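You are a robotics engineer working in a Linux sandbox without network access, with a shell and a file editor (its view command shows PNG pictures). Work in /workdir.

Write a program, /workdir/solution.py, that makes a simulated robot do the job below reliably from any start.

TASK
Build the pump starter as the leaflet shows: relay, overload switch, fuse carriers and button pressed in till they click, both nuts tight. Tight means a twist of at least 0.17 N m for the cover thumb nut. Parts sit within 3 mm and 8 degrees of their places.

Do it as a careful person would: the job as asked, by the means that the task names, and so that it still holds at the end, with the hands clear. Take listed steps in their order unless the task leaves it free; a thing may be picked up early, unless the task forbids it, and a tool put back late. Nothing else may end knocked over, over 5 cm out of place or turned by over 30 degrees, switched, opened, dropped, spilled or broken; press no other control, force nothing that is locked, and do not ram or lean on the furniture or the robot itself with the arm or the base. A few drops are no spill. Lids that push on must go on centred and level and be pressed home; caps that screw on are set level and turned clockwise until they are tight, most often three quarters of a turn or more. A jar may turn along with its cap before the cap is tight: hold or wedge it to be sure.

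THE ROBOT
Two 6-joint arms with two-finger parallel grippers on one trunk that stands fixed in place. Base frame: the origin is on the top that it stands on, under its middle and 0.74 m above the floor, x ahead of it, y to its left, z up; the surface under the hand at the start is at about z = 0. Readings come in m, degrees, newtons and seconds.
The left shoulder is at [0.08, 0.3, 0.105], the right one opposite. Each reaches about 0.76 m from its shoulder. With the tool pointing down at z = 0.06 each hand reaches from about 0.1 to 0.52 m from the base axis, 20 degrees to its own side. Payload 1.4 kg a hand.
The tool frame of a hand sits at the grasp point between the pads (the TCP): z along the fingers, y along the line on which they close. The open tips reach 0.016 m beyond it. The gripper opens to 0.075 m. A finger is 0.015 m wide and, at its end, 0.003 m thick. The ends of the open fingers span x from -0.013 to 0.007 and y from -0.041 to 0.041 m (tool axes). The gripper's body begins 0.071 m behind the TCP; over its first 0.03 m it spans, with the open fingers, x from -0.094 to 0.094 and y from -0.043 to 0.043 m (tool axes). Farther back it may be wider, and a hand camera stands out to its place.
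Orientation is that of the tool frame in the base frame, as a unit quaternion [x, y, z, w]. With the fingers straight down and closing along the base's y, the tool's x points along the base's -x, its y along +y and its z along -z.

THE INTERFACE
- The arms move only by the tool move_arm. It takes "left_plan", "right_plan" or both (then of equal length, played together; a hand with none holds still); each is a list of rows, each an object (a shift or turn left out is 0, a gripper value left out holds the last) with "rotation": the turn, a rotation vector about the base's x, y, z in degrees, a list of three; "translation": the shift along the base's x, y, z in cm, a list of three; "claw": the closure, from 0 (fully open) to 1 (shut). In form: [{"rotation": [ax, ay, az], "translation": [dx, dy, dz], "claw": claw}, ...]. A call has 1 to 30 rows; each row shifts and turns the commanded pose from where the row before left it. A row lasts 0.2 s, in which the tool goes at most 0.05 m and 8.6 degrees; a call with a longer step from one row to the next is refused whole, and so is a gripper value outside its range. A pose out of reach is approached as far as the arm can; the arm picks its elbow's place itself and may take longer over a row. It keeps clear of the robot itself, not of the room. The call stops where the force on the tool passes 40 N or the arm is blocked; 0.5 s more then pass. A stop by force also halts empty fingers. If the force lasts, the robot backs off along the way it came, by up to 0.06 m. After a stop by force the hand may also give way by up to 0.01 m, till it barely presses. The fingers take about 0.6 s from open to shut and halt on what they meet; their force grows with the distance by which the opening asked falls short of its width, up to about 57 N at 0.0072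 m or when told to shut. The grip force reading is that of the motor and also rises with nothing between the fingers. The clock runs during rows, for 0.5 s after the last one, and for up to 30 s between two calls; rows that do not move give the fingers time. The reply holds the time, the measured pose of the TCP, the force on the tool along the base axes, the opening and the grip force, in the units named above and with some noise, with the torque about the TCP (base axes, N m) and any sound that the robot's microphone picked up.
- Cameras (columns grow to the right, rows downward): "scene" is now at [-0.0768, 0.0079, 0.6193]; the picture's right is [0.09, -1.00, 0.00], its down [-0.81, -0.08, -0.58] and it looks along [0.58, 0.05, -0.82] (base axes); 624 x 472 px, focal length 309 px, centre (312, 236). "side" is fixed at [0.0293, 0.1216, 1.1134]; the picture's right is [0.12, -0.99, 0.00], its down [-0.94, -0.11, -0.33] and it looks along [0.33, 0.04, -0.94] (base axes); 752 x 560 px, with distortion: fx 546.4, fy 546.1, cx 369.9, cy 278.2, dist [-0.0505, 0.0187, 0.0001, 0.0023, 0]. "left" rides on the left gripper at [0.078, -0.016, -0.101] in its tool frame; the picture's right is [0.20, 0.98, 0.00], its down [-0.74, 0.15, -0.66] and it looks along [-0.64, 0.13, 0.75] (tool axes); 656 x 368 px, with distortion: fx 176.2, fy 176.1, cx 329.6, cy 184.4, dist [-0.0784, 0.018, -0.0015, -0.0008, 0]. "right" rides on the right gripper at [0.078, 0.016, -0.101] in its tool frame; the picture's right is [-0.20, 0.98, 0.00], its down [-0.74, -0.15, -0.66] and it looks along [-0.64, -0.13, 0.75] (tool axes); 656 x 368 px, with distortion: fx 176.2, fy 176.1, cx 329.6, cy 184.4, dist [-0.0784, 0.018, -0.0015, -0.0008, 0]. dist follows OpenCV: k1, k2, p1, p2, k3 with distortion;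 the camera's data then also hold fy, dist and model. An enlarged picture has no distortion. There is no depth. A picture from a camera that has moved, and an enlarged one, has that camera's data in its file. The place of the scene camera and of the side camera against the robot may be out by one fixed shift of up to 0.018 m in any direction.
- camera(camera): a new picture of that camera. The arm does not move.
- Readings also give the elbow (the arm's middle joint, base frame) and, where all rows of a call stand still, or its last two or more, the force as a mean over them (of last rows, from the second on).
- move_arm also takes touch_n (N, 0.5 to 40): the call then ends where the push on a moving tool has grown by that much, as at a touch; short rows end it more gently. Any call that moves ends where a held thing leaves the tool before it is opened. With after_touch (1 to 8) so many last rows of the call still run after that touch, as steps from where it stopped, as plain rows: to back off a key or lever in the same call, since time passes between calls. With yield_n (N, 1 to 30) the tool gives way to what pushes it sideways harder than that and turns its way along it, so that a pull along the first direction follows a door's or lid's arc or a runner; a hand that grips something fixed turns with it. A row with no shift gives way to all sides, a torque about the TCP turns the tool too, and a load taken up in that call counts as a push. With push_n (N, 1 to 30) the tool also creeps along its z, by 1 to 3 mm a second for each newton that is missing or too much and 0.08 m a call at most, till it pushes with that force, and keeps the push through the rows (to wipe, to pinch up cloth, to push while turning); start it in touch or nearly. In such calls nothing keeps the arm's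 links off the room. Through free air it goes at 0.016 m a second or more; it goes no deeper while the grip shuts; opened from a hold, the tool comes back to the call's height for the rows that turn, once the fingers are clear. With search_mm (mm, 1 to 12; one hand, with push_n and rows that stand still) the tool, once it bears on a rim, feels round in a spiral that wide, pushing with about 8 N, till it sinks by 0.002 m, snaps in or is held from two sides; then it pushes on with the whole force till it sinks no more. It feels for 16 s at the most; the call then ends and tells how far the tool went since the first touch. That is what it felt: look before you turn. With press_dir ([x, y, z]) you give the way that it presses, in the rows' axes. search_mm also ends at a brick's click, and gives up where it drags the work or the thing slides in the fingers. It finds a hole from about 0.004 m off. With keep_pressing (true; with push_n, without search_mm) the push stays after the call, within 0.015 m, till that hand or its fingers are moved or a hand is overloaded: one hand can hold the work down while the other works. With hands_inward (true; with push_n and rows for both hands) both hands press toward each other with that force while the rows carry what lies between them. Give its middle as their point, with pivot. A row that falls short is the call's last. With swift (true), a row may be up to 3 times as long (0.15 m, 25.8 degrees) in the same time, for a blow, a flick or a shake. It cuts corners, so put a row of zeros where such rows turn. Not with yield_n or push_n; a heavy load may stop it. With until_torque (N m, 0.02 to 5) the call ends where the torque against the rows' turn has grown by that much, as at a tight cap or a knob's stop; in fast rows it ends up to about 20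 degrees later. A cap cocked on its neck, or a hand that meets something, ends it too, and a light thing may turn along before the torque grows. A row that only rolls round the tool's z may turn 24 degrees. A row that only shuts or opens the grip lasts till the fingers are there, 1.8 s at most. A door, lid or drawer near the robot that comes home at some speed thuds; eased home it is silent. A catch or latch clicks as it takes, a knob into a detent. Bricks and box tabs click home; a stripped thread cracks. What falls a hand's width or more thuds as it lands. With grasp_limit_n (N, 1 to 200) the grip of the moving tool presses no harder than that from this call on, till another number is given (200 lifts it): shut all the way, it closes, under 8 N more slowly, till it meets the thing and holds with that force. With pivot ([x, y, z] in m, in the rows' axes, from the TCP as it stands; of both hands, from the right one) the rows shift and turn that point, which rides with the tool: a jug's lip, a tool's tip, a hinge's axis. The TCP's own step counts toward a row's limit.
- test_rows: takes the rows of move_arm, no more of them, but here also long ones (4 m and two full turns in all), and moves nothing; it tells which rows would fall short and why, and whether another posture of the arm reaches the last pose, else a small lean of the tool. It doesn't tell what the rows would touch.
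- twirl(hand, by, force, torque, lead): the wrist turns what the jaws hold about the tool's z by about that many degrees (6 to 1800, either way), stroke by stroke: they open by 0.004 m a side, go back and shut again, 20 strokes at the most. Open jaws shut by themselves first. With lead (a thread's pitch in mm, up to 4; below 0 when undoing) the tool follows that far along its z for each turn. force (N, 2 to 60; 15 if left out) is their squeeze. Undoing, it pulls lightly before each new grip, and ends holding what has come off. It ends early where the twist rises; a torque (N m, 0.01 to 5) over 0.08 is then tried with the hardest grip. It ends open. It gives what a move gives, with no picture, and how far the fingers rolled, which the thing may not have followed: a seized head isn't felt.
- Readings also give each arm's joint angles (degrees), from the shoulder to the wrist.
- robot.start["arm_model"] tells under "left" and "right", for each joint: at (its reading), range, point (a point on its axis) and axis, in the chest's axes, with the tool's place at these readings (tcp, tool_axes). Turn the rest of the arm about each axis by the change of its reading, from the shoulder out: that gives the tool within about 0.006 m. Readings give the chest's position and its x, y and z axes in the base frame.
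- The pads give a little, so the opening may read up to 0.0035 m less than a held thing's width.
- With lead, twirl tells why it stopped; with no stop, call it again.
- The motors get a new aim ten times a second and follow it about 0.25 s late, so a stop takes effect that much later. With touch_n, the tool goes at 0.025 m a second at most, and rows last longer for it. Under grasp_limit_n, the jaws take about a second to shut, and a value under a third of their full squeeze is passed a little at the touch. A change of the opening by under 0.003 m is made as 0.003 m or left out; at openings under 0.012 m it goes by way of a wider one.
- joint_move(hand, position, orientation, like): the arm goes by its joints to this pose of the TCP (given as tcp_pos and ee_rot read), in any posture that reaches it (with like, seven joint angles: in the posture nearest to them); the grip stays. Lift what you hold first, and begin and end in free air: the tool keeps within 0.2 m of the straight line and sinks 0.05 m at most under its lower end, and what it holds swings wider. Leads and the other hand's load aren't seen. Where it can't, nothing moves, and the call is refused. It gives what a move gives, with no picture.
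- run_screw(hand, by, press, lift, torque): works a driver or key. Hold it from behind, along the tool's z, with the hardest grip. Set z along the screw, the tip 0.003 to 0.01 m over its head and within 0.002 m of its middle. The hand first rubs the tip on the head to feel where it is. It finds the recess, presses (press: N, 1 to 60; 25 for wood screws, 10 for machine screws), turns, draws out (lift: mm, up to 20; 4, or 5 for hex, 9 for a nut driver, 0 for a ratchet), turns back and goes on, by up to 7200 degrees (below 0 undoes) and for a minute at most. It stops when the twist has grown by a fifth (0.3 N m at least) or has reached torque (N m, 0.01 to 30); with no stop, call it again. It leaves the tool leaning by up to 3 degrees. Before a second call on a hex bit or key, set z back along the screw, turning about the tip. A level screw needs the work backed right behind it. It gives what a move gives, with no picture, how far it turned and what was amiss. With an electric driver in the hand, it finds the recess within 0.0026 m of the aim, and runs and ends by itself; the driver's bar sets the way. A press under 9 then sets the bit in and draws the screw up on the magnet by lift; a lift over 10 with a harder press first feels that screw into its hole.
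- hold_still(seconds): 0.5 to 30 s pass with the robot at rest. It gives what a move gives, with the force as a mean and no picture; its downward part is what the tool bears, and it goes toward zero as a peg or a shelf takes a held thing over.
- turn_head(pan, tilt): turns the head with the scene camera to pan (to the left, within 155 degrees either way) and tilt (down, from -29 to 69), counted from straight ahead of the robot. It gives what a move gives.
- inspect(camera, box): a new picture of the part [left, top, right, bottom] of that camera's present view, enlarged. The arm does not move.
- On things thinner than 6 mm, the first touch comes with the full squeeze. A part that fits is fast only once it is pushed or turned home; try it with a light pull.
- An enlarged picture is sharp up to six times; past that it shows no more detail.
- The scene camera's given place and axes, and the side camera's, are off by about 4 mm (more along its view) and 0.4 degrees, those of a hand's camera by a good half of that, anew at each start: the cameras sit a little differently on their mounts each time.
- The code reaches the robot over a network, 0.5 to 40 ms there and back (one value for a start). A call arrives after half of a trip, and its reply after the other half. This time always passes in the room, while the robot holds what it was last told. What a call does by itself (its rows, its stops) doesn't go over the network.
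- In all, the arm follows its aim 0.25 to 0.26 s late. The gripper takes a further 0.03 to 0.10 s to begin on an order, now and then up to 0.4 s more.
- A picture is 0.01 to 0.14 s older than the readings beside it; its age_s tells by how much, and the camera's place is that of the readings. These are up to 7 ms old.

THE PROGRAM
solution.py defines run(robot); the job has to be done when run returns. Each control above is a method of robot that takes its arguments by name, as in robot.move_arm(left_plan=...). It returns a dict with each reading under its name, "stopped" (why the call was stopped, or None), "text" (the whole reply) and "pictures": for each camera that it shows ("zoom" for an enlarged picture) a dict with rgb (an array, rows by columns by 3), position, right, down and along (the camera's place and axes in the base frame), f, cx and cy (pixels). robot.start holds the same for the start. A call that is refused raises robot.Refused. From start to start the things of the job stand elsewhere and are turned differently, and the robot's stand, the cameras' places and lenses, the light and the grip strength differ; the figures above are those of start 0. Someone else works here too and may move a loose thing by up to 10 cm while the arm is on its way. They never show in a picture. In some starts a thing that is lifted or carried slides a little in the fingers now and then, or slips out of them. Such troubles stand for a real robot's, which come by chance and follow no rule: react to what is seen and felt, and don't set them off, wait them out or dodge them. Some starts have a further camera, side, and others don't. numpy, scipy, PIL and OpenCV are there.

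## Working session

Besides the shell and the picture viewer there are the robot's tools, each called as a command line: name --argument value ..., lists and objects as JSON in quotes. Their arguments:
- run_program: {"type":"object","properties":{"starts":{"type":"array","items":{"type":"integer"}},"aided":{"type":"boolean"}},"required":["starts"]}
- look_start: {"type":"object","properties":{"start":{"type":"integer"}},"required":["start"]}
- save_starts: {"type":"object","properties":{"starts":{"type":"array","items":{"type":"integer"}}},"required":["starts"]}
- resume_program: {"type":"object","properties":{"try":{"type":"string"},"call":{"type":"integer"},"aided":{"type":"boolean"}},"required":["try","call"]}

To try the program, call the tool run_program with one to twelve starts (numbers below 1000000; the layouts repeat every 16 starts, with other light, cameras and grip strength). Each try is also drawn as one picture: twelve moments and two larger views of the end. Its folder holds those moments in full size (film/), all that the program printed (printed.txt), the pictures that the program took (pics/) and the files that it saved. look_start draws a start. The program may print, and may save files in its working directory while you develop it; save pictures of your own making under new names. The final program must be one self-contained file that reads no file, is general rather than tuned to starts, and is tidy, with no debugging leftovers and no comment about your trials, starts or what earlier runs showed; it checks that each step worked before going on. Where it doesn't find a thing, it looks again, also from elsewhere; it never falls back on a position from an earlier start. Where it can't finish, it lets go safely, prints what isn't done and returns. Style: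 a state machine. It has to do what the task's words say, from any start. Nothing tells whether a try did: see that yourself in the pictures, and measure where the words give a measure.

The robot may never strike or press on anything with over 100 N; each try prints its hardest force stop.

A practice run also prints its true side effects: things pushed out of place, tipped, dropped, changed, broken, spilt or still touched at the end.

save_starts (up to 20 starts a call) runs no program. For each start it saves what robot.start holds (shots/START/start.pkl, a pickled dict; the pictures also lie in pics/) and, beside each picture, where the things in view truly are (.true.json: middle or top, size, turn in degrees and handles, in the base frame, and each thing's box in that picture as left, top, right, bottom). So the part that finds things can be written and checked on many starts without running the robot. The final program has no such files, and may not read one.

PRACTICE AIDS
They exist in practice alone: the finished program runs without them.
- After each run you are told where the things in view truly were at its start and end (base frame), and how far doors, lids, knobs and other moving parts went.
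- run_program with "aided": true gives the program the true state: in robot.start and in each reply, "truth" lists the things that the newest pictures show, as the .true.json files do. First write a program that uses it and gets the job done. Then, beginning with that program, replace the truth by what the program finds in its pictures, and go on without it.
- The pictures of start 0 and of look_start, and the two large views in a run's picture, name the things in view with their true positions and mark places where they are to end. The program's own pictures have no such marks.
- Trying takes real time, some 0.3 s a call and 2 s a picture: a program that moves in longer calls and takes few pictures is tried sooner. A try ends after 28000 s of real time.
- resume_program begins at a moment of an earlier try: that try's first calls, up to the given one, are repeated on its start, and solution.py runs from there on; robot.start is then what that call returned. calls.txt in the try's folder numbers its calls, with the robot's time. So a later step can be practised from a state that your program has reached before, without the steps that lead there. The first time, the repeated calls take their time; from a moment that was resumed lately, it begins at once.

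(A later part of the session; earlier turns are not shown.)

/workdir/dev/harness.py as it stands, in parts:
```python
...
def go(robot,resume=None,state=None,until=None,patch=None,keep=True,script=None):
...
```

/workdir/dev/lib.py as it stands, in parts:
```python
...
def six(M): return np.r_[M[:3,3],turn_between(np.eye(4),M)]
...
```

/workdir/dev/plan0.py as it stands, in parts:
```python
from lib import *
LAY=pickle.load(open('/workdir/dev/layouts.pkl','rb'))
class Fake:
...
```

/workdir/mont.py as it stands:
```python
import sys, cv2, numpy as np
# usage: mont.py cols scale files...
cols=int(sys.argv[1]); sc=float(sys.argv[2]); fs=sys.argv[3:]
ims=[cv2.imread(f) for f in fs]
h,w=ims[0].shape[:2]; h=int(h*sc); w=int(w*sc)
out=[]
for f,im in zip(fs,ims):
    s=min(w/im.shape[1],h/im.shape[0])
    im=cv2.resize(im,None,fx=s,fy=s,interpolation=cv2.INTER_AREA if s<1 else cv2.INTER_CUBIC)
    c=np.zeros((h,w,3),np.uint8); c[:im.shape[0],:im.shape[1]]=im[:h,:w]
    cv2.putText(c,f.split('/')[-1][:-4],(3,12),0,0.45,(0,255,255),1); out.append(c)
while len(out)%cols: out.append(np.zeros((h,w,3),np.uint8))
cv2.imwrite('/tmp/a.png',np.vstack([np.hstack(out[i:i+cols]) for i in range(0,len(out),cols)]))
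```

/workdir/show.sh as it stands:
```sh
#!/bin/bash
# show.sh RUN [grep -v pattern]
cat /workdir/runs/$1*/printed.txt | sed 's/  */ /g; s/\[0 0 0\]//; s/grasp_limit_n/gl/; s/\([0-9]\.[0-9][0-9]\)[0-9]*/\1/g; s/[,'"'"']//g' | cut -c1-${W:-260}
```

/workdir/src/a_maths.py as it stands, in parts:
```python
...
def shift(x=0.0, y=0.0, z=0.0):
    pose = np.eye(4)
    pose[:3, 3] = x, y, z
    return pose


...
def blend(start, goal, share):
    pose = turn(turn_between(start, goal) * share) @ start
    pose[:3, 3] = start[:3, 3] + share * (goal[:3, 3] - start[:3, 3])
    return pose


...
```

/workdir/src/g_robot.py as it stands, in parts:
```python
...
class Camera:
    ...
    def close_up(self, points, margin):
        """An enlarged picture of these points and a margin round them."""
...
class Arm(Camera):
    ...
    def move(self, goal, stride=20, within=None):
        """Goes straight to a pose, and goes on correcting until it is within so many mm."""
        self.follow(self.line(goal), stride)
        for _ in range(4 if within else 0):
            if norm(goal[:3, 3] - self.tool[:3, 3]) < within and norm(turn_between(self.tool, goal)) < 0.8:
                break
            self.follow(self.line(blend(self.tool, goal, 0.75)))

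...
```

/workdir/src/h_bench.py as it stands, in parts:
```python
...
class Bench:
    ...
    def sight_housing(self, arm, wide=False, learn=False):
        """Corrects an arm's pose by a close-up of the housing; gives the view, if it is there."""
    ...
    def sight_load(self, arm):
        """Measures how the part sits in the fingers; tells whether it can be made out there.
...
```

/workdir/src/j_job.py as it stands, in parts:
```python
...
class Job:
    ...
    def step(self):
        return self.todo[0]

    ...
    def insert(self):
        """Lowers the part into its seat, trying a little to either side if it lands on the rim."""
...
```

View /workdir/start0/pics/000_scene.png

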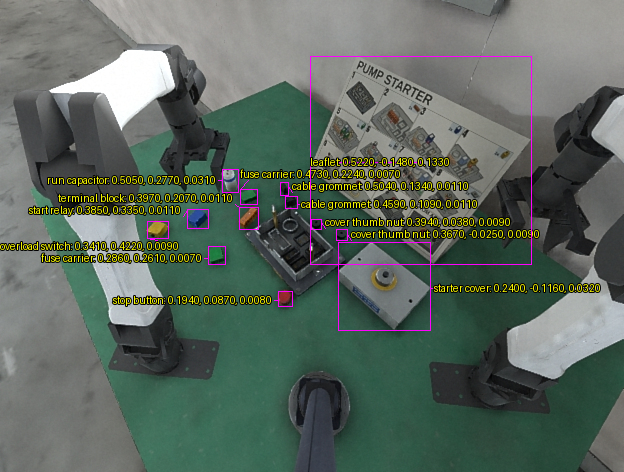

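```bash
cd /workdir; cat > solution.py <<'E'
import sys; sys.path.insert(0,'/workdir/dev')
from harness import *
def patch(job): job.todo=list(STEPS[8:])
def run(robot):
    go(robot,resume=('013',55),patch=patch,until=lambda j,n:n=='insert')
E
ls runs/013_start0/st | head; cat src/d_vision.py | sed -n 1,228p
```

```text
0003_001.pkl
0024_002.pkl
0055_003.pkl
0055_004.pkl
0061_005.pkl
0068_006.pkl
0068_007.pkl
0075_008.pkl
0103_009.pkl
# --------------------------------------------------------------------------------------------
# Pictures, and fitting models to them
# --------------------------------------------------------------------------------------------

MAT = np.array([75.0, 135, 108])
INDEPENDENT_EDGES = 200
OPPONENT = np.array([[0.33, 0.34, 0.33], [0.7, -0.7, 0.0], [0.4, 0.4, -0.8]], np.float32)


def tone(rgb):
    """Log brightness and two log colour ratios: edges in them don't depend on the light."""
    return np.log(np.asarray(rgb, np.float32) + 20) @ OPPONENT.T


def picture_pose(picture):
    return frame(picture["right"], picture["down"], picture["along"],
                 np.asarray(picture["position"]) * 1000)


class View:
    """A picture without distortion, and the pose that its camera is believed to have."""

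    def __init__(self, picture, mat=None):
        self.rgb = np.asarray(picture["rgb"])
        self.given = self.pose = picture_pose(picture)
        self.focal = np.array([picture["f"], picture.get("fy", picture["f"])], float)
        self.centre = np.array([picture["cx"], picture["cy"]], float) - 0.5
        self.size = np.array(self.rgb.shape[1::-1])
        if picture.get("dist") is not None:
            lens = np.r_[np.c_[np.diag(self.focal), self.centre], [Z]]
            self.rgb = cv2.undistort(self.rgb, lens, np.asarray(picture["dist"], float))
        self.colours = cv2.GaussianBlur(self.rgb.astype(np.float32), (0, 0), 0.8)
        self.tones = tone(self.colours)
        self.mat = mat_tone(self) if mat is None else mat
        self.blurred = {}

    def project(self, points):
        local = apply(inv(self.pose), points)
        return local[..., :2] / np.maximum(local[..., 2:], 1.0) * self.focal + self.centre

    def rays(self, pixels):
        """Directions through these pixels, one unit deep."""
        flat = (np.asarray(pixels, float) - self.centre) / self.focal
        return np.c_[flat, np.ones(len(flat))] @ self.pose[:3, :3].T

    def on_level(self, pixels, height):
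        rays = self.rays(pixels)
        return self.pose[:3, 3] + rays * (height - self.pose[2, 3]) / np.minimum(rays[:, 2:], -0.02)

    def depth(self, points):
        return (np.asarray(points) - self.pose[:3, 3]) @ self.pose[:3, 2]

    def shows(self, pixels, margin=3):
        return ((pixels > margin) & (pixels < self.size - 1 - margin)).all(-1)

    def among(self, scene):
        """Those of a scene's (body, pose) that may be in the picture."""
        def inside(body, pose):
            points = apply(pose, body.points)
            pixels = self.project(points)
            return self.depth(points).max() > 0 and (pixels.max(0) > 0).all() and (pixels.min(0) < self.size).all()

        return [piece for piece in scene if inside(*piece)]

    def sample(self, pixels, image=None):
        pixels = np.asarray(pixels, np.float32)
        return cv2.remap(self.tones if image is None else image, pixels[..., 0], pixels[..., 1],
                         cv2.INTER_LINEAR, borderMode=cv2.BORDER_REPLICATE)

    def render(self, pixels, scene):
        """The depth and expected colour at these pixels; scene is a list of (body, pose)."""
        rays = self.rays(pixels)
        depth = np.full(len(rays), np.inf)
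        colour = np.tile(MAT, (len(rays), 1))
        for body, pose in scene:
            outline = self.project(apply(pose, body.points))
            lows = np.minimum.reduceat(outline, body.starts[:-1])
            highs = np.maximum.reduceat(outline, body.starts[:-1])
            near = np.flatnonzero(((pixels >= lows.min(0)) & (pixels <= highs.max(0))).all(1))
            origin, local = apply(inv(pose), self.pose[:3, 3]), rays[near] @ pose[:3, :3]
            u, v = pixels[near].T
            for solid, low, high in zip(body.solids, lows, highs):
                inside = np.flatnonzero((u >= low[0]) & (u <= high[0]) & (v >= low[1]) & (v <= high[1]))
                if len(inside):
                    reach, face = solid.entry(origin, local[inside])
                    hit = reach < depth[near[inside]]
                    where = near[inside[hit]]
                    depth[where] = reach[hit]
                    up = solid.planes[face[hit], :3] @ pose[2, :3]
                    shade = 0.75 + body.relief * (np.maximum(up, -0.4)[:, None] - 0.3)
                    colour[where] = np.nan if solid.colour is None else solid.colour * shade
        return depth, colour


class Edges:
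    """The edges of a body that a view should show, with the change of tone across each."""

    def __init__(self, view, body, pose, others=()):
        sight = apply(inv(pose), view.pose[:3, 3]) - body.samples
        left, right = ((face * sight).sum(1) > 0 for face in body.faces)
        creased = (body.faces[0] * body.faces[1]).sum(1) < 0.9
        points = apply(pose, body.samples)
        pixels, depth = view.project(points), view.depth(points)
        index = np.flatnonzero(((left != right) | (left & creased)) & view.shows(pixels) & (depth > 20))
        points, pixels, depth = points[index], pixels[index], depth[index]
        along = view.project(points + 0.1 * body.tangents[index] @ pose[:3, :3].T) - pixels
        across = np.c_[-along[:, 1], along[:, 0]] / (norm(along, axis=1, keepdims=True) + 1e-9)
        probes = np.vstack([pixels + side * across for side in (-0.1, 0.1, -1.5, 1.5)])
        reach, colour = view.render(probes, [(body, pose), *others])
        reach, tones = reach.reshape(4, -1), tone(colour).reshape(4, -1, 3)
        change = tones[3] - tones[2]
        contrast = norm(np.nan_to_num(change), axis=1)
        seen = (reach[:2] > depth - 0.2 - depth / view.focal[0]).any(0)
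        keep = seen & (contrast > 0.16) & (np.nan_to_num((tones[1] - tones[0]) * change).sum(1) > 0.01)
        self.view, self.index = view, index[keep]
        self.points, self.pixels, self.across = points[keep], pixels[keep], across[keep]
        self.change, self.contrast = change[keep] / contrast[keep, None], contrast[keep]

    def __len__(self):
        return len(self.index)

    def profiles(self, reach):
        """How well the picture matches each edge, for each whole-pixel offset across it.

        Where the hue changes, it doesn't matter which side is the lighter one.
        """
        steps = np.arange(-reach - 1, reach + 2)[None, :, None]
        line = self.pixels[:, None] + steps * self.across[:, None]
        along = (self.across[:, ::-1] * (1.5, -1.5))[:, None]
        colours = sum(self.view.sample(line + side * along, self.view.colours) for side in (-1, 0, 1)) / 3
        change = (colours[:, 2:] - colours[:, :-2]) / (colours.mean(1, keepdims=True) + 20) @ OPPONENT.T
        light, hue = change[..., 0], (change[..., 1:] * self.change[:, None, 1:]).sum(2)
        vivid = norm(self.change[:, 1:], axis=1, keepdims=True)
        lighter_or_darker = np.clip(0.6 * np.abs(light) * vivid, 0, 1.2 * np.maximum(hue, 0))
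        return np.where((vivid > 0.5) & (vivid * self.contrast[:, None] > 0.14),
                        (hue + lighter_or_darker) / np.maximum(vivid, 0.5), hue + light * self.change[:, :1])

    def candidates(self, reach):
        """The offsets of the peaks across each edge, and how much each is like the edge."""
        match = self.profiles(reach + 1)
        before, here, after = match[:, :-2], match[:, 1:-1], match[:, 2:]
        peak = (here > before) & (here >= after) & (here > 0.03)
        fine = 0.5 * (before - after) / np.minimum(before - 2 * here + after, -1e-6)
        likeness = np.where(peak, here / (0.25 * self.contrast[:, None] + 0.03), 0)
        likeness = np.minimum(likeness, 2.0) ** 2
        best = np.argsort(-likeness, axis=1)[:, :6]
        offsets = np.arange(-reach, reach + 1) + np.clip(fine, -0.5, 0.5)
        return np.take_along_axis(offsets, best, 1), np.take_along_axis(likeness, best, 1)

    def slopes(self, twists):
        """Pixels of movement across each edge for one unit of each twist."""
        moved = [self.points + 0.01 * (np.cross(t[:3], self.points) + t[3:]) for t in twists]
        return np.column_stack([((self.view.project(m) - self.pixels) * self.across).sum(1) * 100
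                                for m in moved])


def assign(offsets, likeness, expected, blur):
    """Softly pairs each edge with the peaks near where it is expected: offset and certainty."""
    odds = likeness * np.exp(-0.5 * ((offsets - expected[:, None]) / blur) ** 2)
    total = odds.sum(1)
    return (odds * offsets).sum(1) / (total + 1e-9), total / (total + 0.15)


class Fit:
    """Where a body was found: its pose, the share of its edges that match, and their number."""

    def __init__(self, pose, score=0.0, count=0):
        self.pose, self.score, self.count = pose, score, count


def fit(views, body, pose, twists, others=(), reaches=(16, 6, 3), attached=()):
    """Moves a body along the twists until its edges lie on those of the pictures.

    others stay where they are and only hide or back the body; attached (body, pose in the
    body's frame) do the same but move with it. reaches are the search widths in pixels.
    """
    twists = np.array(twists)
    amounts, result = np.zeros(len(twists)), Fit(pose)
    for reach in reaches:
        now = screw(amounts @ twists) @ pose
        scene = [*others, *((part, now @ place) for part, place in attached)]
        edges = [e for e in (Edges(view, body, now, scene) for view in views) if len(e)]
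        if sum(map(len, edges)) < 12:
            return Fit(pose)
        offsets, likeness = map(np.vstack, zip(*(e.candidates(reach) for e in edges)))
        slopes = np.vstack([e.slopes(twists) for e in edges])
        step = np.zeros(len(twists))
        for blur in np.geomspace(0.6 * reach, max(0.8, 0.12 * reach), 10):
            target, certainty = assign(offsets, likeness, slopes @ step, blur)
            weights = certainty / (2 * blur ** 2) * min(1, INDEPENDENT_EDGES / len(offsets))
            information = slopes.T @ (weights[:, None] * slopes)
            step = np.linalg.solve(information + np.eye(len(twists)),
                                   slopes.T @ (weights * target) - amounts)
        amounts = amounts + step
        score = assign(offsets, likeness, slopes @ step, 0.8)[1].mean()
        result = Fit(screw(amounts @ twists) @ pose, score, len(offsets))
    return result


def slide(view, body, pose, reach, others=()):
    """The shift in pixels, up to reach, at which the picture best matches the body's edges."""
    edges = Edges(view, body, pose, others)
    if len(edges) < 12:
        return np.zeros(2), 0.0
    stride = max(1, round(reach / 14))
    if stride not in view.blurred:
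        view.blurred[stride] = cv2.GaussianBlur(view.tones, (0, 0), 0.6 * stride)
    tones = view.blurred[stride]
    some = slice(None, None, max(1, len(edges) // 350))
    grid = np.arange(-reach, reach + 1, stride)
    shifts = np.array(list(itertools.product(grid, grid)))
    middle = edges.pixels[some, None] + shifts
    span = edges.across[some, None] * (0.6 * stride + 0.6)
    change = view.sample(middle + span, tones) - view.sample(middle - span, tones)
    match = (change * edges.change[some, None]).sum(2) / (0.4 * edges.contrast[some, None] + 0.03)
    scores = np.clip(match, -0.5, 1).mean(0)
    return shifts[scores.argmax()].astype(float), float(scores.max())


def swing(view, point, pixels):
    """The turn about the camera that moves a point by so many pixels in the picture."""
    before = point - view.pose[:3, 3]
    after = view.rays([view.project(point) + pixels])[0]
    axis = np.cross(before, after)
    about = shift(*view.pose[:3, 3])
    return about @ turn(axis / (norm(axis) + 1e-12) * angle_between(before, after)) @ inv(about)
```

resume_program --try "013_start0" --call 55

```text
start 0: the program ran to its end; ended at 142 s after 18 calls; force stops 0; side effects: sb terminals is still touched; picture: runs/020_start0/film.png
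truly, at the start (base frame, m): run capacitor middle [0.505, 0.277, 0.031], turned 12.0 degrees; terminal block middle [0.397, 0.207, 0.011], turned 154.0 degrees; cable grommet middle [0.504, 0.134, 0.011], turned -146.0 degrees; cable grommet middle [0.459, 0.109, 0.011], turned 121.0 degrees; starter cover middle [0.24, -0.116, 0.032], turned -131.0 degrees; start relay middle [0.385, 0.335, 0.011], turned 153.0 degrees; overload switch middle [0.341, 0.422, 0.009], turned -15.0 degrees; fuse carrier middle [0.473, 0.224, 0.007], turned -145.0 degrees; fuse carrier middle [0.286, 0.261, 0.007], turned 115.0 degrees; cover thumb nut middle [0.394, 0.038, 0.009], turned -100.0 degrees; cover thumb nut middle [0.367, -0.025, 0.009], turned 103.0 degrees; stop button middle [0.194, 0.087, 0.008], turned 29.0 degrees; leaflet middle [0.522, -0.148, 0.133], turned -133.0 degrees
truly, at the end (base frame, m): run capacitor middle [0.505, 0.277, 0.031], turned 12.0 degrees; terminal block middle [0.326, 0.085, 0.084], turned 45.0 degrees; cable grommet middle [0.504, 0.134, 0.011], turned -146.0 degrees; cable grommet middle [0.459, 0.109, 0.011], turned 121.0 degrees; starter cover middle [0.24, -0.116, 0.032], turned -131.0 degrees; start relay middle [0.385, 0.335, 0.011], turned 153.0 degrees; overload switch middle [0.341, 0.422, 0.009], turned -15.0 degrees; fuse carrier middle [0.473, 0.224, 0.007], turned -145.0 degrees; fuse carrier middle [0.286, 0.261, 0.007], turned 115.0 degrees; cover thumb nut middle [0.394, 0.038, 0.009], turned -100.0 degrees; cover thumb nut middle [0.367, -0.025, 0.009], turned 103.0 degrees; stop button middle [0.194, 0.087, 0.008], turned 29.0 degrees; leaflet middle [0.522, -0.148, 0.133], turned -133.0 degrees
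```

```bash
cd /workdir; W=220 ./show.sh 020
```

```text
[55] 0s APPROACH cover left cost 8 final True tilt 0
 #56 l n1  [0.57] {gl: 200} -> t108 [-139.9 498.4 181.6] F [-0.33 0.22 0.54] T [0.0 -0.02 0.01] g32.4/0 
 #57 r n30 [-169.7 -611.2 213.1] -> t118 [ 54.9 -517.3 455.9] F [-1.8 0.4 -6.7] T [-0.09 -0.12 0.05] g75.1/0 
 #58 r n17 [-193.8 17.6 -272. ] -> t122 [-140.2 -498.1 185.4] F [1.9 0.9 -1.5] T [0.03 0.04 -0.01] g75.1/0 
 #59 l n26 [ 539.8 -287.5 -100. ] -> t128 [400.6 210. 83.7] F [0.4 -1.0 -0.9] T [0.0 -0.02 0.07] g32.4/0 
 fit 0061_1_termi 0.90 [ 0.26 -0.2 1.05 -1.33 0.42 0.23] 
 fit 0061_2_fuse 0.93 [0.01 1.5 0.24 0.42 0. 0. ] 
[61] 28s GRIP cover 
 #62 l n2 [ -4.3 4.8 -33.8] -> t129 [397.3 213.7 51. ] F [-5.5 1.1 -1.2] T [-0.03 0.02 -0.03] g32.4/0 
 #63 l n4 [ -1.1 -3.5 -24. ] -> t130 [396.6 212.5 26.9] F [1.3 -0.1 1.5] T [-0.05 0.05 -0.05] g32.4/0 
 #64 l n1  [1.0] {gl: 45.0} -> t132 [396.1 211.8 26. ] F [1.51 -0.07 0.73] T [-0.03 0.04 -0.04] g15.1/38 
 #65 l n4 [ 1.5 2.3 35.7] -> t133 [395.2 213.9 56. ] F [0.0 -0.7 -0.9] T [0.0 -0.02 0.03] g15.1/39 
 fit 0066_3_termi 0.86 [-0.7 0.12 0.83 0.51 0.3 -0.21] 
[66] 35s CHOOSE cover 
[66] 35s PRESENT cover left cost 12 final True tilt 1
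 #67 l n22 [ -62.3 -123.9 83.1] -> t139 [334.6 91.3 144.9] F [0.0 -0.5 -0.1] T [0.0 -0.05 0.01] g15.1/38 
 fit 0068_4_hous 0.83 [-0.12 0.54 -0.99 0.06 -0.16 0.07] 1954
 fit 0069_5_termi 0.87 [-0.14 0.18 -0.22 0.73 -0.07 -0.3 ] 
 #70 l n1 [-1.7 1.5 -3.9] -> t140 [332.7 91.9 138.5] F [5.2 -4.2 2.5] T [0.02 0.09 -0.03] g15.1/38 
 #71 l n1 [3.9 0.9 2.9] -> t141 [334.7 92.3 139.6] F [-3.4 2.7 -2.8] T [-0.04 0.02 0.0] g15.1/38 
 #72 l n6 [ -2.9 -0.6 -44.1] -> t142 [333.1 92.4 98.5] F [1.5 -0.9 1.4] T [0.05 0.04 0.0] g15.1/39 
 fit 0073_6_hous 0.82 [ 0.34 0.03 0.06 -0.12 -0.1 0.04] 1780
[73] 54s INSERT cover 
END 54s calls 73
 
```

```bash
cd /workdir; sed -i "s/patch=patch,/state='choose',patch=patch,/" solution.py; cat solution.py
```

```text
import sys; sys.path.insert(0,'/workdir/dev')
from harness import *
def patch(job): job.todo=list(STEPS[8:])
def run(robot):
    go(robot,resume=('013',55),state='choose',patch=patch,until=lambda j,n:n=='insert')
```

resume_program --try "013_start0" --call 55

```text
start 0: the program ran to its end; ended at 145 s after 20 calls; force stops 0; side effects: sb lid is still touched; picture: runs/021_start0/film.png
truly, at the start (base frame, m): run capacitor middle [0.505, 0.277, 0.031], turned 12.0 degrees; terminal block middle [0.397, 0.207, 0.011], turned 154.0 degrees; cable grommet middle [0.504, 0.134, 0.011], turned -146.0 degrees; cable grommet middle [0.459, 0.109, 0.011], turned 121.0 degrees; starter cover middle [0.24, -0.116, 0.032], turned -131.0 degrees; start relay middle [0.385, 0.335, 0.011], turned 153.0 degrees; overload switch middle [0.341, 0.422, 0.009], turned -15.0 degrees; fuse carrier middle [0.473, 0.224, 0.007], turned -145.0 degrees; fuse carrier middle [0.286, 0.261, 0.007], turned 115.0 degrees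; cover thumb nut middle [0.394, 0.038, 0.009], turned -100.0 degrees; cover thumb nut middle [0.367, -0.025, 0.009], turned 103.0 degrees; stop button middle [0.194, 0.087, 0.008], turned 29.0 degrees; leaflet middle [0.522, -0.148, 0.133], turned -133.0 degrees
truly, at the end (base frame, m): run capacitor middle [0.505, 0.277, 0.031], turned 12.0 degrees; terminal block middle [0.397, 0.207, 0.011], turned 154.0 degrees; cable grommet middle [0.504, 0.134, 0.011], turned -146.0 degrees; cable grommet middle [0.459, 0.109, 0.011], turned 121.0 degrees; starter cover middle [0.325, 0.085, 0.095], turned -135.0 degrees; start relay middle [0.385, 0.335, 0.011], turned 153.0 degrees; overload switch middle [0.341, 0.422, 0.009], turned -15.0 degrees; fuse carrier middle [0.473, 0.224, 0.007], turned -145.0 degrees; fuse carrier middle [0.286, 0.261, 0.007], turned 115.0 degrees; cover thumb nut middle [0.394, 0.038, 0.009], turned -100.0 degrees; cover thumb nut middle [0.367, -0.025, 0.009], turned 103.0 degrees; stop button middle [0.194, 0.087, 0.008], turned 29.0 degrees; leaflet middle [0.522, -0.148, 0.133], turned -133.0 degrees
```

```bash
cd /workdir; W=220 ./show.sh 021; ls runs/021*/fits/*.jpg
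```

```text
[55] 0s CHOOSE cover 
[55] 0s APPROACH cover left cost 10 final True tilt 12
 #56 l n1  [0.30] {gl: 200} -> t108 [-140. 498.2 181.8] F [-1.75 1.56 1.29] T [0.03 -0.01 0.04] g52.1/0 
 #57 r n30 [-169.7 -611.2 213.1] -> t117 [ 54.3 -517.9 455.4] F [4.1 -1.7 -3.0] T [-0.07 -0.05 -0.08] g75.1/0 
 #58 r n17 [-193.8 17.6 -272. ] -> t121 [-140.8 -499.2 185.4] F [-1.1 -3.0 3.1] T [0.01 0.02 -0.08] g75.1/0 
 #59 l n30 [ 596.6 -280.4 -39.3] -> t128 [455.7 217. 144.2] F [-0.2 0.4 -1.9] T [0.04 0.0 -0.03] g52.1/0 
 #60 l n12 [-212.5 -322.6 -24.8] -> t131 [ 242.7 -104.6 121. ] F [-5.6 14.4 -6.6] T [-0.07 -0.06 0.07] g52.1/0 
 fit 0062_1_cover 0.92 [-0.25 0. -0.75 -0.04 -0.08 0.09] 
[62] 36s GRIP cover 
 #63 l n2 [ 4.6 2.6 -32.3] -> t132 [ 248.3 -103.2 83.6] F [3.5 -9.5 2.8] T [0.06 0.07 -0.08] g52.1/0 
 #64 l n4 [ -5.8 -1.8 -20.4] -> t134 [ 243.9 -102.6 64.5] F [2.0 -4.6 1.3] T [0.04 0.04 -0.02] g52.1/0 
 #65 l n1 [ 3.1 -1. -2. ] -> t134 [ 244.8 -104. 63.8] F [-2.0 2.7 -0.1] T [0.04 0.02 0.03] g52.1/0 
 #66 l n1  [1.0] {gl: 45.0} -> t136 [ 246.5 -104.6 64.4] F [-2.53 5.45 -0.83] T [-0.01 -0.06 0.08] g34.8/46 
 #67 l n4 [ 0.3 2. 31.8] -> t137 [ 245.6 -101.4 92.3] F [-2.7 6.6 -4.1] T [-0.06 -0.03 0.02] g34.8/45 
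 fit 0068_2_cover 0.83 [ 0.13 -0.57 0.02 -0.26 -0.26 0.38] 
[68] 46s CHOOSE cover 
[68] 46s PRESENT cover left cost 9 final True tilt 12
 #69 l n15 [ 81.7 195.4 85.5] -> t141 [329.1 92.8 180.6] F [0.3 -0.2 0.2] T [0.02 -0.04 0.05] g34.8/45 
 fit 0070_3_hous 0.67 [-0. -0.48 -0.52 0.21 0.06 0.05] 849
 fit 0071_4_cover 0.80 [ 0.1 0. -0. -0. -0.23 -0.03] 
 #72 l n1 [ -1.2 0.6 -12.6] -> t142 [327.7 93.3 164.5] F [8.4 -6.6 4.3] T [0.04 0.09 0.06] g34.8/46 
 #73 l n1 [0.6 2.1 1.4] -> t143 [327.3 94.7 167.1] F [2.2 -0.8 0.8] T [0.01 0.04 0.0] g34.8/45 
 #74 l n6 [ -0.2 -0.9 -42.7] -> t145 [327.5 94.6 123.8] F [1.6 -1.4 0.3] T [0.03 0.08 0.02] g34.8/45 
 fit 0075_5_hous 0.67 [ 0.11 0.18 -0.41 0.07 0.04 0.3 ] 507
[75] 63s INSERT cover 
END 63s calls 75
 
runs/021_start0/fits/0062_1_cover.jpg
runs/021_start0/fits/0068_2_cover.jpg
runs/021_start0/fits/0070_3_hous.jpg
runs/021_start0/fits/0071_4_cover.jpg
runs/021_start0/fits/0075_5_hous.jpg
```

```bash
cd /workdir; f=runs/021_start0/fits; python mont.py 2 1 $f/0062_1_cover.jpg $f/0068_2_cover.jpg $f/0070_3_hous.jpg $f/0075_5_hous.jpg
```

```text
(no output)
```

View /tmp/a.png

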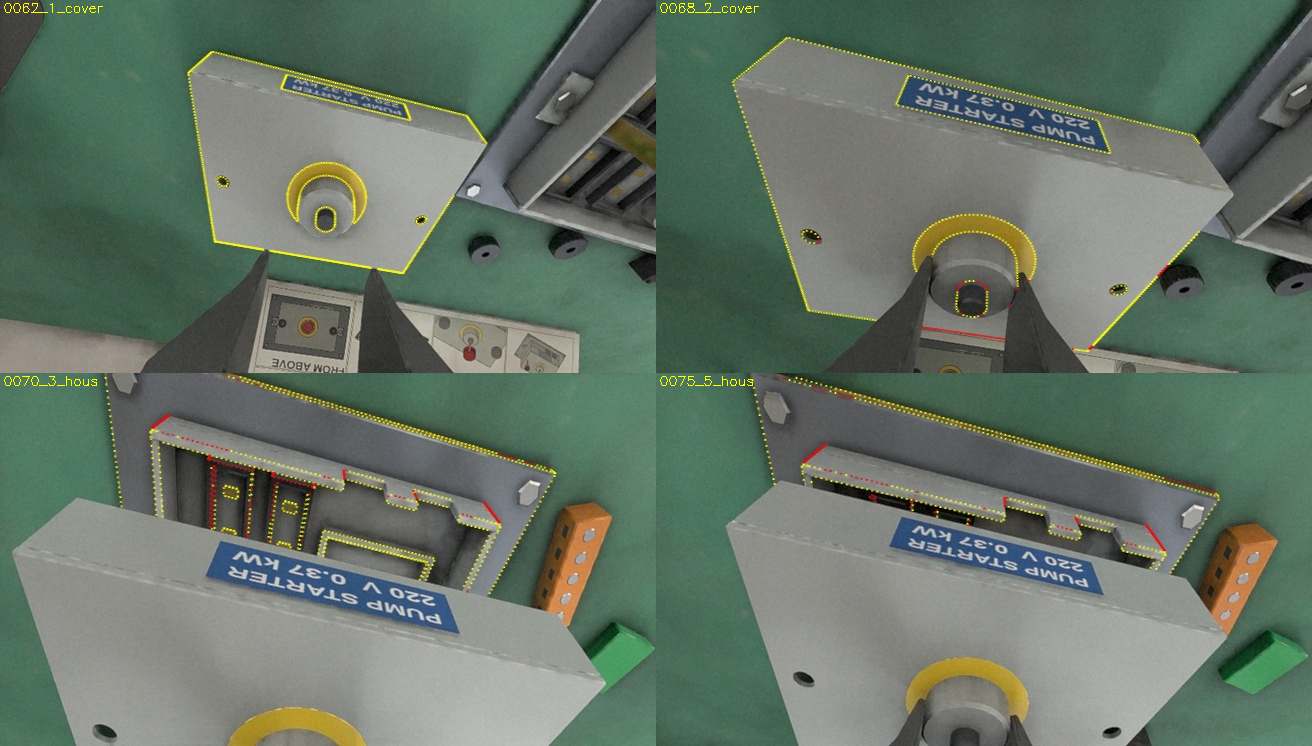

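```bash
cd /workdir; cat > solution.py <<'E'
import sys; sys.path.insert(0,'/workdir/dev')
from harness import *
def script(job,spy):
    b,arm=job.bench,job.arm; T=job.transfer.target; H=b.housing.pose
    def rel(): return six(inv(T)@arm.tool@arm.grip)
    def to(x,y,z,stride=20,n=1,tol=0.5):
        goal=T@shift(x,y,z)@inv(arm.grip)
        for k in range(n):
            arm.move(blend(arm.tool,goal,0.85 if n>1 else 1),stride)
            r=rel()
            if abs(r[0]-x)<tol and abs(r[1]-y)<tol and abs(r[2]-z)<1.2 and abs(r[5])<0.4: break
    print('grip',six(arm.grip))
    for x,y in ((0,0),(1.2,0),(-1.2,0),(0,1.2),(0,-1.2),(2.4,0),(-2.4,0),(0,2.4),(0,-2.4)):
        to(x,y,22,n=2); b.sight_housing(arm); to(x,y,20.5,n=5,stride=1.2); print('ABOVE',x,y,rel())
        to(x,y,9,stride=1.2); r=rel(); b.sight_housing(arm); b.sight_load(arm); print('RESULT',x,y,r,rel())
        arm.move(shift(z=28-rel()[2])@arm.tool,3); b.sight_load(arm); print('grip',six(arm.grip))
def run(robot):
    go(robot,resume=('021',75),script=script)
E
```

```text
(no output)
```

resume_program --try "021_start0" --call 75

```text
start 0: the program ran to its end; ended at 232 s after 94 calls; force stops 0; side effects: sb lid is still touched; picture: runs/022_start0/film.png
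truly, at the start (base frame, m): run capacitor middle [0.505, 0.277, 0.031], turned 12.0 degrees; terminal block middle [0.397, 0.207, 0.011], turned 154.0 degrees; cable grommet middle [0.504, 0.134, 0.011], turned -146.0 degrees; cable grommet middle [0.459, 0.109, 0.011], turned 121.0 degrees; starter cover middle [0.24, -0.116, 0.032], turned -131.0 degrees; start relay middle [0.385, 0.335, 0.011], turned 153.0 degrees; overload switch middle [0.341, 0.422, 0.009], turned -15.0 degrees; fuse carrier middle [0.473, 0.224, 0.007], turned -145.0 degrees; fuse carrier middle [0.286, 0.261, 0.007], turned 115.0 degrees; cover thumb nut middle [0.394, 0.038, 0.009], turned -100.0 degrees; cover thumb nut middle [0.367, -0.025, 0.009], turned 103.0 degrees; stop button middle [0.194, 0.087, 0.008], turned 29.0 degrees; leaflet middle [0.522, -0.148, 0.133], turned -133.0 degrees
truly, at the end (base frame, m): run capacitor middle [0.505, 0.277, 0.031], turned 12.0 degrees; terminal block middle [0.397, 0.207, 0.011], turned 154.0 degrees; cable grommet middle [0.504, 0.134, 0.011], turned -146.0 degrees; cable grommet middle [0.459, 0.109, 0.011], turned 121.0 degrees; starter cover middle [0.326, 0.083, 0.091], turned -135.0 degrees; start relay middle [0.385, 0.335, 0.011], turned 153.0 degrees; overload switch middle [0.341, 0.422, 0.009], turned -15.0 degrees; fuse carrier middle [0.473, 0.224, 0.007], turned -145.0 degrees; fuse carrier middle [0.286, 0.261, 0.007], turned 115.0 degrees; cover thumb nut middle [0.394, 0.038, 0.009], turned -100.0 degrees; cover thumb nut middle [0.367, -0.025, 0.009], turned 103.0 degrees; stop button middle [0.194, 0.087, 0.008], turned 29.0 degrees; leaflet middle [0.522, -0.148, 0.133], turned -133.0 degrees
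```

```bash
cd /workdir; W=220 ./show.sh 022 | grep -v '^ #' | grep -v ' fit '
```

```text
grip [ 5.39 0.13 40.55 -121.6 -120.48 13.16]
ABOVE 0 0 [-0.15 -0.49 21.15 -0.04 0.02 -0.04]
RESULT 0 0 [ 0.16 -0.64 7.87 -0.09 0. 0.01] [ 0.44 -0.31 7.55 -0. -0.06 0.07]
grip [ 5.37 0.1 40.41 -121.66 -120.59 12.93]
ABOVE 1.2 0 [ 1.34 -0.24 21.16 0.03 0.05 0.03]
RESULT 1.2 0 [ 0.94 0.45 9.19 0.09 0.13 -0.01] [ 1.03 1.9 9.27 0.1 0.07 -0.55]
grip [ 5.4 0.11 40.45 -121.59 -120.55 13.06]
ABOVE -1.2 0 [-1.62 0.19 20.44 -0.19 0.02 -0.12]
RESULT -1.2 0 [-0.97 -0.14 10.09 -0.02 -0.16 0.04] [-1.08 0.36 9.6 -0.01 -0.11 0.1 ]
grip [ 5.35 0.1 40.4 -121.62 -120.56 12.92]
ABOVE 0 1.2 [-0.28 1.53 20.8 0.32 0.13 -0.07]
RESULT 0 1.2 [-0.17 0.11 9.74 -0.54 0.02 -0.09] [ 0.76 0.85 9.61 -0.57 0.21 0.25]
grip [ 5.35 0.1 40.4 -121.62 -120.56 12.92]
ABOVE 0 -1.2 [ 0.18 -0.84 19.97 0.24 -0. 0.03]
RESULT 0 -1.2 [-0.29 -1.21 10.89 0.18 0.02 -0.09] [-0.12 -0.8 10.32 0.57 -0.13 -0.19]
grip [ 5.47 0.09 40.55 -121.41 -120.43 13.28]
ABOVE 2.4 0 [ 2.22 -0.44 21.44 -0.19 0.13 -0.21]
RESULT 2.4 0 [ 1.07 0.18 9.66 -0.15 0.11 -0.22] [ 1.62 0.47 8.9 -0.02 0.13 0.02]
grip [ 5.47 0.09 40.55 -121.41 -120.43 13.28]
ABOVE -2.4 0 [-1.92 0.28 20.69 -0.03 -0.16 -0.07]
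RESULT -2.4 0 [-1.64 -0.18 10.43 -0.14 -0.19 -0.05] [-0.94 -0.31 10. 0.05 -0.45 0.11]
grip [ 5.47 0.09 40.55 -121.41 -120.43 13.28]
ABOVE 0 2.4 [-0.03 2.85 20.57 -0.2 0.06 0.09]
RESULT 0 2.4 [-0.18 2.24 18.33 -0.45 0.07 0.02] [ 0.33 2.45 18.17 -0.43 0.16 -0.05]
grip [ 5.47 0.09 40.55 -121.41 -120.43 13.28]
ABOVE 0 -2.4 [-0.1 -2.03 21.34 -0.06 -0.09 -0.2 ]
RESULT 0 -2.4 [-0.35 -3.82 18.38 -1.06 -0.04 -0.25] [-0.7 -3.57 18.53 -1.13 0.09 -0.07]
grip [ 5.47 0.09 40.55 -121.41 -120.43 13.28]
END 156s calls 169
 
```

```bash
cd /workdir; cat > solution.py <<'E'
import sys; sys.path.insert(0,'/workdir/dev')
from harness import *
def run(robot):
    go(robot,resume=('021',75),state='insert',until=lambda j,n:n=='insert' and j.step.kind is NUT)
E
```

```text
(no output)
```

resume_program --try "021_start0" --call 75

```text
start 0: the program ran to its end; ended at 178 s after 26 calls; force stops 0; side effects: sb nut is still touched; picture: runs/023_start0/film.png
truly, at the start (base frame, m): run capacitor middle [0.505, 0.277, 0.031], turned 12.0 degrees; terminal block middle [0.397, 0.207, 0.011], turned 154.0 degrees; cable grommet middle [0.504, 0.134, 0.011], turned -146.0 degrees; cable grommet middle [0.459, 0.109, 0.011], turned 121.0 degrees; starter cover middle [0.24, -0.116, 0.032], turned -131.0 degrees; start relay middle [0.385, 0.335, 0.011], turned 153.0 degrees; overload switch middle [0.341, 0.422, 0.009], turned -15.0 degrees; fuse carrier middle [0.473, 0.224, 0.007], turned -145.0 degrees; fuse carrier middle [0.286, 0.261, 0.007], turned 115.0 degrees; cover thumb nut middle [0.394, 0.038, 0.009], turned -100.0 degrees; cover thumb nut middle [0.367, -0.025, 0.009], turned 103.0 degrees; stop button middle [0.194, 0.087, 0.008], turned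 29.0 degrees; leaflet middle [0.522, -0.148, 0.133], turned -133.0 degrees
truly, at the end (base frame, m): run capacitor middle [0.505, 0.277, 0.031], turned 12.0 degrees; terminal block middle [0.397, 0.207, 0.011], turned 154.0 degrees; cable grommet middle [0.504, 0.134, 0.011], turned -146.0 degrees; cable grommet middle [0.459, 0.109, 0.011], turned 121.0 degrees; starter cover middle [0.326, 0.085, 0.072], turned -135.0 degrees; start relay middle [0.385, 0.335, 0.011], turned 153.0 degrees; overload switch middle [0.341, 0.422, 0.009], turned -15.0 degrees; fuse carrier middle [0.473, 0.224, 0.007], turned -145.0 degrees; fuse carrier middle [0.286, 0.261, 0.007], turned 115.0 degrees; cover thumb nut middle [0.394, 0.038, 0.009], turned -100.0 degrees; cover thumb nut middle [0.374, 0.136, 0.11], turned 87.0 degrees; stop button middle [0.194, 0.087, 0.008], turned 29.0 degrees; leaflet middle [0.522, -0.148, 0.133], turned -133.0 degrees
```

```bash
cd /workdir; W=200 ./show.sh 023
```

```text
[75] 0s INSERT cover 
 #76 l n3 [-1.4 -2.6 -1.8] -> t146 [326.3 93. 122.5] F [2.8 -0.7 0.5] T [0.09 0.06 0.0] g34.8/46 
miss 1.04 height 22.5
 #77 l n4 [ 2.4 2.8 -1.7] -> t147 [327.5 94.6 122.5] F [-0.3 -1.1 0.2] T [0.07 0.02 -0.02] g34.8/45 
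miss 0.51 height 22.5
 #78 l n10 [ -0.1 -0.7 -11.5] -> t150 [327.9 94.1 111. ] F [0.4 -1.1 -0.5] T [0.05 0.06 0.06] g34.8/45 
DOWN miss 0.78 height 11.1
[78] 7s PRESS cover 
 #79 l n30 [ 0. 0. -90.] {touch_n: 10} -> t152 [328.4 93.9 100.9] F [-0.8 -0.6 0.6] T [0.04 0.0 0.0] g34.8/45 stopped in row 7 (left hand): the force on the tool changed by as much as was asked; the c
height 1.03
 #80 l n30 [ 0. 0. -90.] {touch_n: 18} -> t154 [327.3 94.1 100.8] F [-7.3 5.2 -4.1] T [-0.08 -0.15 0.05] g34.8/45 stopped in row 10 (left hand): the force on the tool changed by as much as was asked; 
height 1.07
[80] 13s RELEASE cover 
 fit 0081_1_hous 0.56 [ 0.92 0.11 -0.04 -0.03 0.29 -0.17] 456
 fit 0081_2_hous 0.56 [ 0.93 0.1 0.03 -0.03 0.32 -0.16] 460
 fit 0082_3_cover 0.89 [-0. 1.18 0.04 2.09 -0.05 -0.09] 
SEATED [ 1.45 0.78 0.99 0.72 0.34 -0.06]
 #83 l n1  [0.41] {gl: 200} -> t157 [328.6 93.6 99.6] F [-2.88 2.53 -1.43] T [-0.01 -0.02 -0.01] g44.0/0 
 #84 l n4 [-0.4 0. 28.2] -> t158 [328.4 93.9 125.2] F [-1.6 2.1 -1.6] T [-0.02 -0.01 0.01] g44.0/0 
[84] 21s CHECK cover 
 fit 0085_4_hous 0.61 [ 0.46 -0.21 0.2 0.09 -0.28 -0.56] 365
 fit 0086_5_cover 0.87 [ 1.45 -0.06 0.55 0.2 0.09 0.34] 
seated 0.86 [ 1.45 -0.06 0.55 0.2 0.09 0.34]
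[86] 24s CHOOSE thumb nut 
[86] 27s APPROACH thumb nut left cost 9 final True tilt 12
 #87 l n1  [0.46] {gl: 200} -> t163 [328.3 94.2 126.2] F [-1.84 1.31 -1.93] T [0.01 -0.02 -0.02] g40.0/0 
 #88 l n13 [ 39.8 -111.2 -51.7] -> t167 [367.1 -16.8 77.6] F [-4.7 2.4 -0.3] T [0.05 0.01 0.06] g40.0/0 
 fit 0090_6_thumb 0.68 [ 0.91 -0.23 -0.89 -0.02 0.06 0.81] 
 fit 0090_7_thumb 0.61 [1.35 1.59 0.07 0. 0. 0.53] 
[90] 38s GRIP thumb nut 
 #91 l n2 [ 4.9 2.4 -34.2] -> t168 [373.2 -15.1 45.2] F [-0.5 0.4 0.5] T [0.06 -0.02 -0.05] g40.0/0 
 #92 l n4 [ -4.7 -2.3 -24.8] -> t169 [369.2 -17.4 20.5] F [-5.0 6.2 0.7] T [-0.06 0.03 0.0] g40.0/0 
 #93 l n1  [1.0] {gl: 45.0} -> t170 [368.9 -17.4 19.8] F [-0.15 0.76 0.65] T [0.03 0.08 0.0] g22.4/44 
 #94 l n5 [ 2.7 2.4 36.3] -> t172 [369.6 -13.6 47.8] F [1.1 -1.7 -1.2] T [-0.01 -0.02 0.06] g22.4/44 
 fit 0095_8_thumb 0.83 [-0.12 0.28 1.32 1.52 2.53 -0.06] 
[95] 45s CHOOSE thumb nut 
[95] 46s PRESENT thumb nut left cost 8 final True tilt 15
 #96 l n11 [ 3.2 154.7 102.5] -> t175 [374.4 137.7 154.5] F [2.5 -1.7 1.5] T [-0.06 0.01 0.01] g22.4/46 
 fit 0097_9_hous 0.61 [-0.76 -0.37 -0.11 0.48 -0.99 -0.2 ] 261
 fit 0098_0_thumb 0.69 [-0.06 0.12 0.08 0.11 0.51 -0.1 ] 
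 fit 0098_1_thumb 0.70 [-0.01 0.1 0.17 0.09 0.47 -0.1 ] 
 fit 0098_2_thumb 0.70 [ 0.77 -0.33 -0.5 -4.46 -7.53 -0.11] 
 fit 0098_3_thumb 0.70 [-0.73 0.52 0.59 4.74 8.64 -0.08] 
 fit 0098_4_thumb 0.65 [ 2.31 -1.22 -0.91 -9.96 -17.15 -0.14] 
 fit 0098_5_thumb 0.16 [-0.37 0.39 -0.32 7.23 13.27 0.15] 
 #99 l n2 [ 1.3 4.2 -29.2] -> t177 [374.8 144.1 124.7] F [3.3 -2.0 1.5] T [0.1 0.06 0.01] g22.4/46 
 #100 l n1 [-1.3 -2.9 -6.8] -> t178 [374.8 142. 118.4] F [2.6 -0.5 2.3] T [0.06 0.11 -0.03] g22.4/44 
 fit 0101_6_hous 0.66 [ 1.52 0.23 -0.88 0.11 -0.09 -0.21] 323
[101] 58s INSERT thumb nut 
END 58s calls 101
 
```

```bash
cd /workdir; f=runs/023_start0/fits; python mont.py 2 1 $f/0085_4_hous.jpg $f/0090_6_thumb.jpg $f/0095_8_thumb.jpg $f/0097_9_hous.jpg $f/0098_0_thumb.jpg $f/0101_6_hous.jpg
```

```text
(no output)
```

View /tmp/a.png

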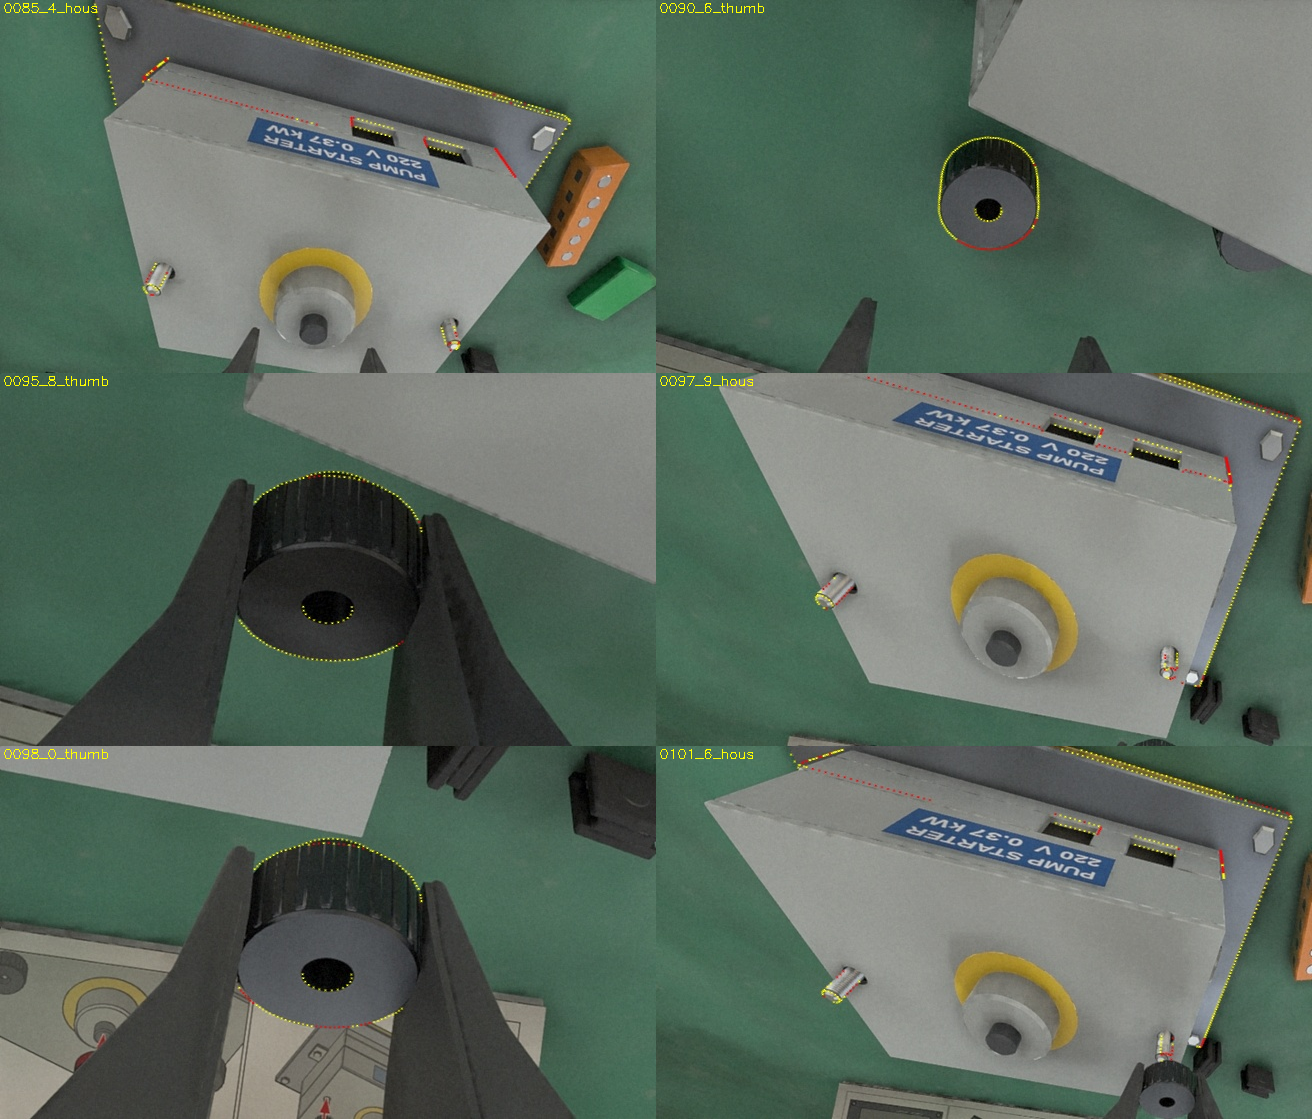

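```bash
cd /workdir; cat > solution.py <<'E'
import sys; sys.path.insert(0,'/workdir/dev')
from harness import *
def script(job,spy):
    b,arm=job.bench,job.arm; T=job.transfer.target; H=b.housing.pose
    def rel(): return six(inv(T)@arm.tool@arm.grip)
    def to(x,y,z,stride=20,n=1,tol=0.5):
        goal=T@shift(x,y,z)@inv(arm.grip)
        for k in range(n):
            arm.move(blend(arm.tool,goal,0.85 if n>1 else 1),stride)
            r=rel()
            if abs(r[0]-x)<tol and abs(r[1]-y)<tol and abs(r[2]-z)<1.2: break
    print('grip',six(arm.grip),'T',six(inv(H)@T))
    def shot(tag):
        v=b.head.close_up(T[:3,3],45); cv2.imwrite('head_%s.png'%tag,v.rgb[...,::-1])
        v=arm.close_up(T[:3,3]+Z*5,25); cv2.imwrite('hand_%s.png'%tag,v.rgb[...,::-1])
    shot('a')
    for x,y in ((0,0),(1.2,0),(-1.2,0),(0,1.2),(0,-1.2),(2.4,0),(-2.4,0),(0,2.4),(0,-2.4)):
        to(x,y,20,n=2); to(x,y,18.5,n=5,stride=1.2); print('ABOVE',x,y,rel())
        to(x,y,0,stride=1.2); r=rel();  print('RESULT',x,y,r,rel())
        if x==y==0: shot('b')
        arm.move(shift(z=30-rel()[2])@arm.tool,3); b.sight_load(arm); print('grip',six(arm.grip))
def run(robot):
    go(robot,resume=('023',101),script=script)
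E
```

```text
(no output)
```

resume_program --try "023_start0" --call 101

```text
start 0: the program ran to its end; ended at 271 s after 70 calls; force stops 0; side effects: sb nut is still touched; picture: runs/024_start0/film.png
truly, at the start (base frame, m): run capacitor middle [0.505, 0.277, 0.031], turned 12.0 degrees; terminal block middle [0.397, 0.207, 0.011], turned 154.0 degrees; cable grommet middle [0.504, 0.134, 0.011], turned -146.0 degrees; cable grommet middle [0.459, 0.109, 0.011], turned 121.0 degrees; starter cover middle [0.24, -0.116, 0.032], turned -131.0 degrees; start relay middle [0.385, 0.335, 0.011], turned 153.0 degrees; overload switch middle [0.341, 0.422, 0.009], turned -15.0 degrees; fuse carrier middle [0.473, 0.224, 0.007], turned -145.0 degrees; fuse carrier middle [0.286, 0.261, 0.007], turned 115.0 degrees; cover thumb nut middle [0.394, 0.038, 0.009], turned -100.0 degrees; cover thumb nut middle [0.367, -0.025, 0.009], turned 103.0 degrees; stop button middle [0.194, 0.087, 0.008], turned 29.0 degrees; leaflet middle [0.522, -0.148, 0.133], turned -133.0 degrees
truly, at the end (base frame, m): run capacitor middle [0.505, 0.277, 0.031], turned 12.0 degrees; terminal block middle [0.397, 0.207, 0.011], turned 154.0 degrees; cable grommet middle [0.504, 0.134, 0.011], turned -146.0 degrees; cable grommet middle [0.459, 0.109, 0.011], turned 121.0 degrees; starter cover middle [0.326, 0.085, 0.072], turned -135.0 degrees; start relay middle [0.385, 0.335, 0.011], turned 153.0 degrees; overload switch middle [0.341, 0.422, 0.009], turned -15.0 degrees; fuse carrier middle [0.473, 0.224, 0.007], turned -145.0 degrees; fuse carrier middle [0.286, 0.261, 0.007], turned 115.0 degrees; cover thumb nut middle [0.373, 0.132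, 0.094], turned 88.0 degrees; stop button middle [0.194, 0.087, 0.008], turned 29.0 degrees; leaflet middle [0.522, -0.148, 0.133], turned -133.0 degrees
```

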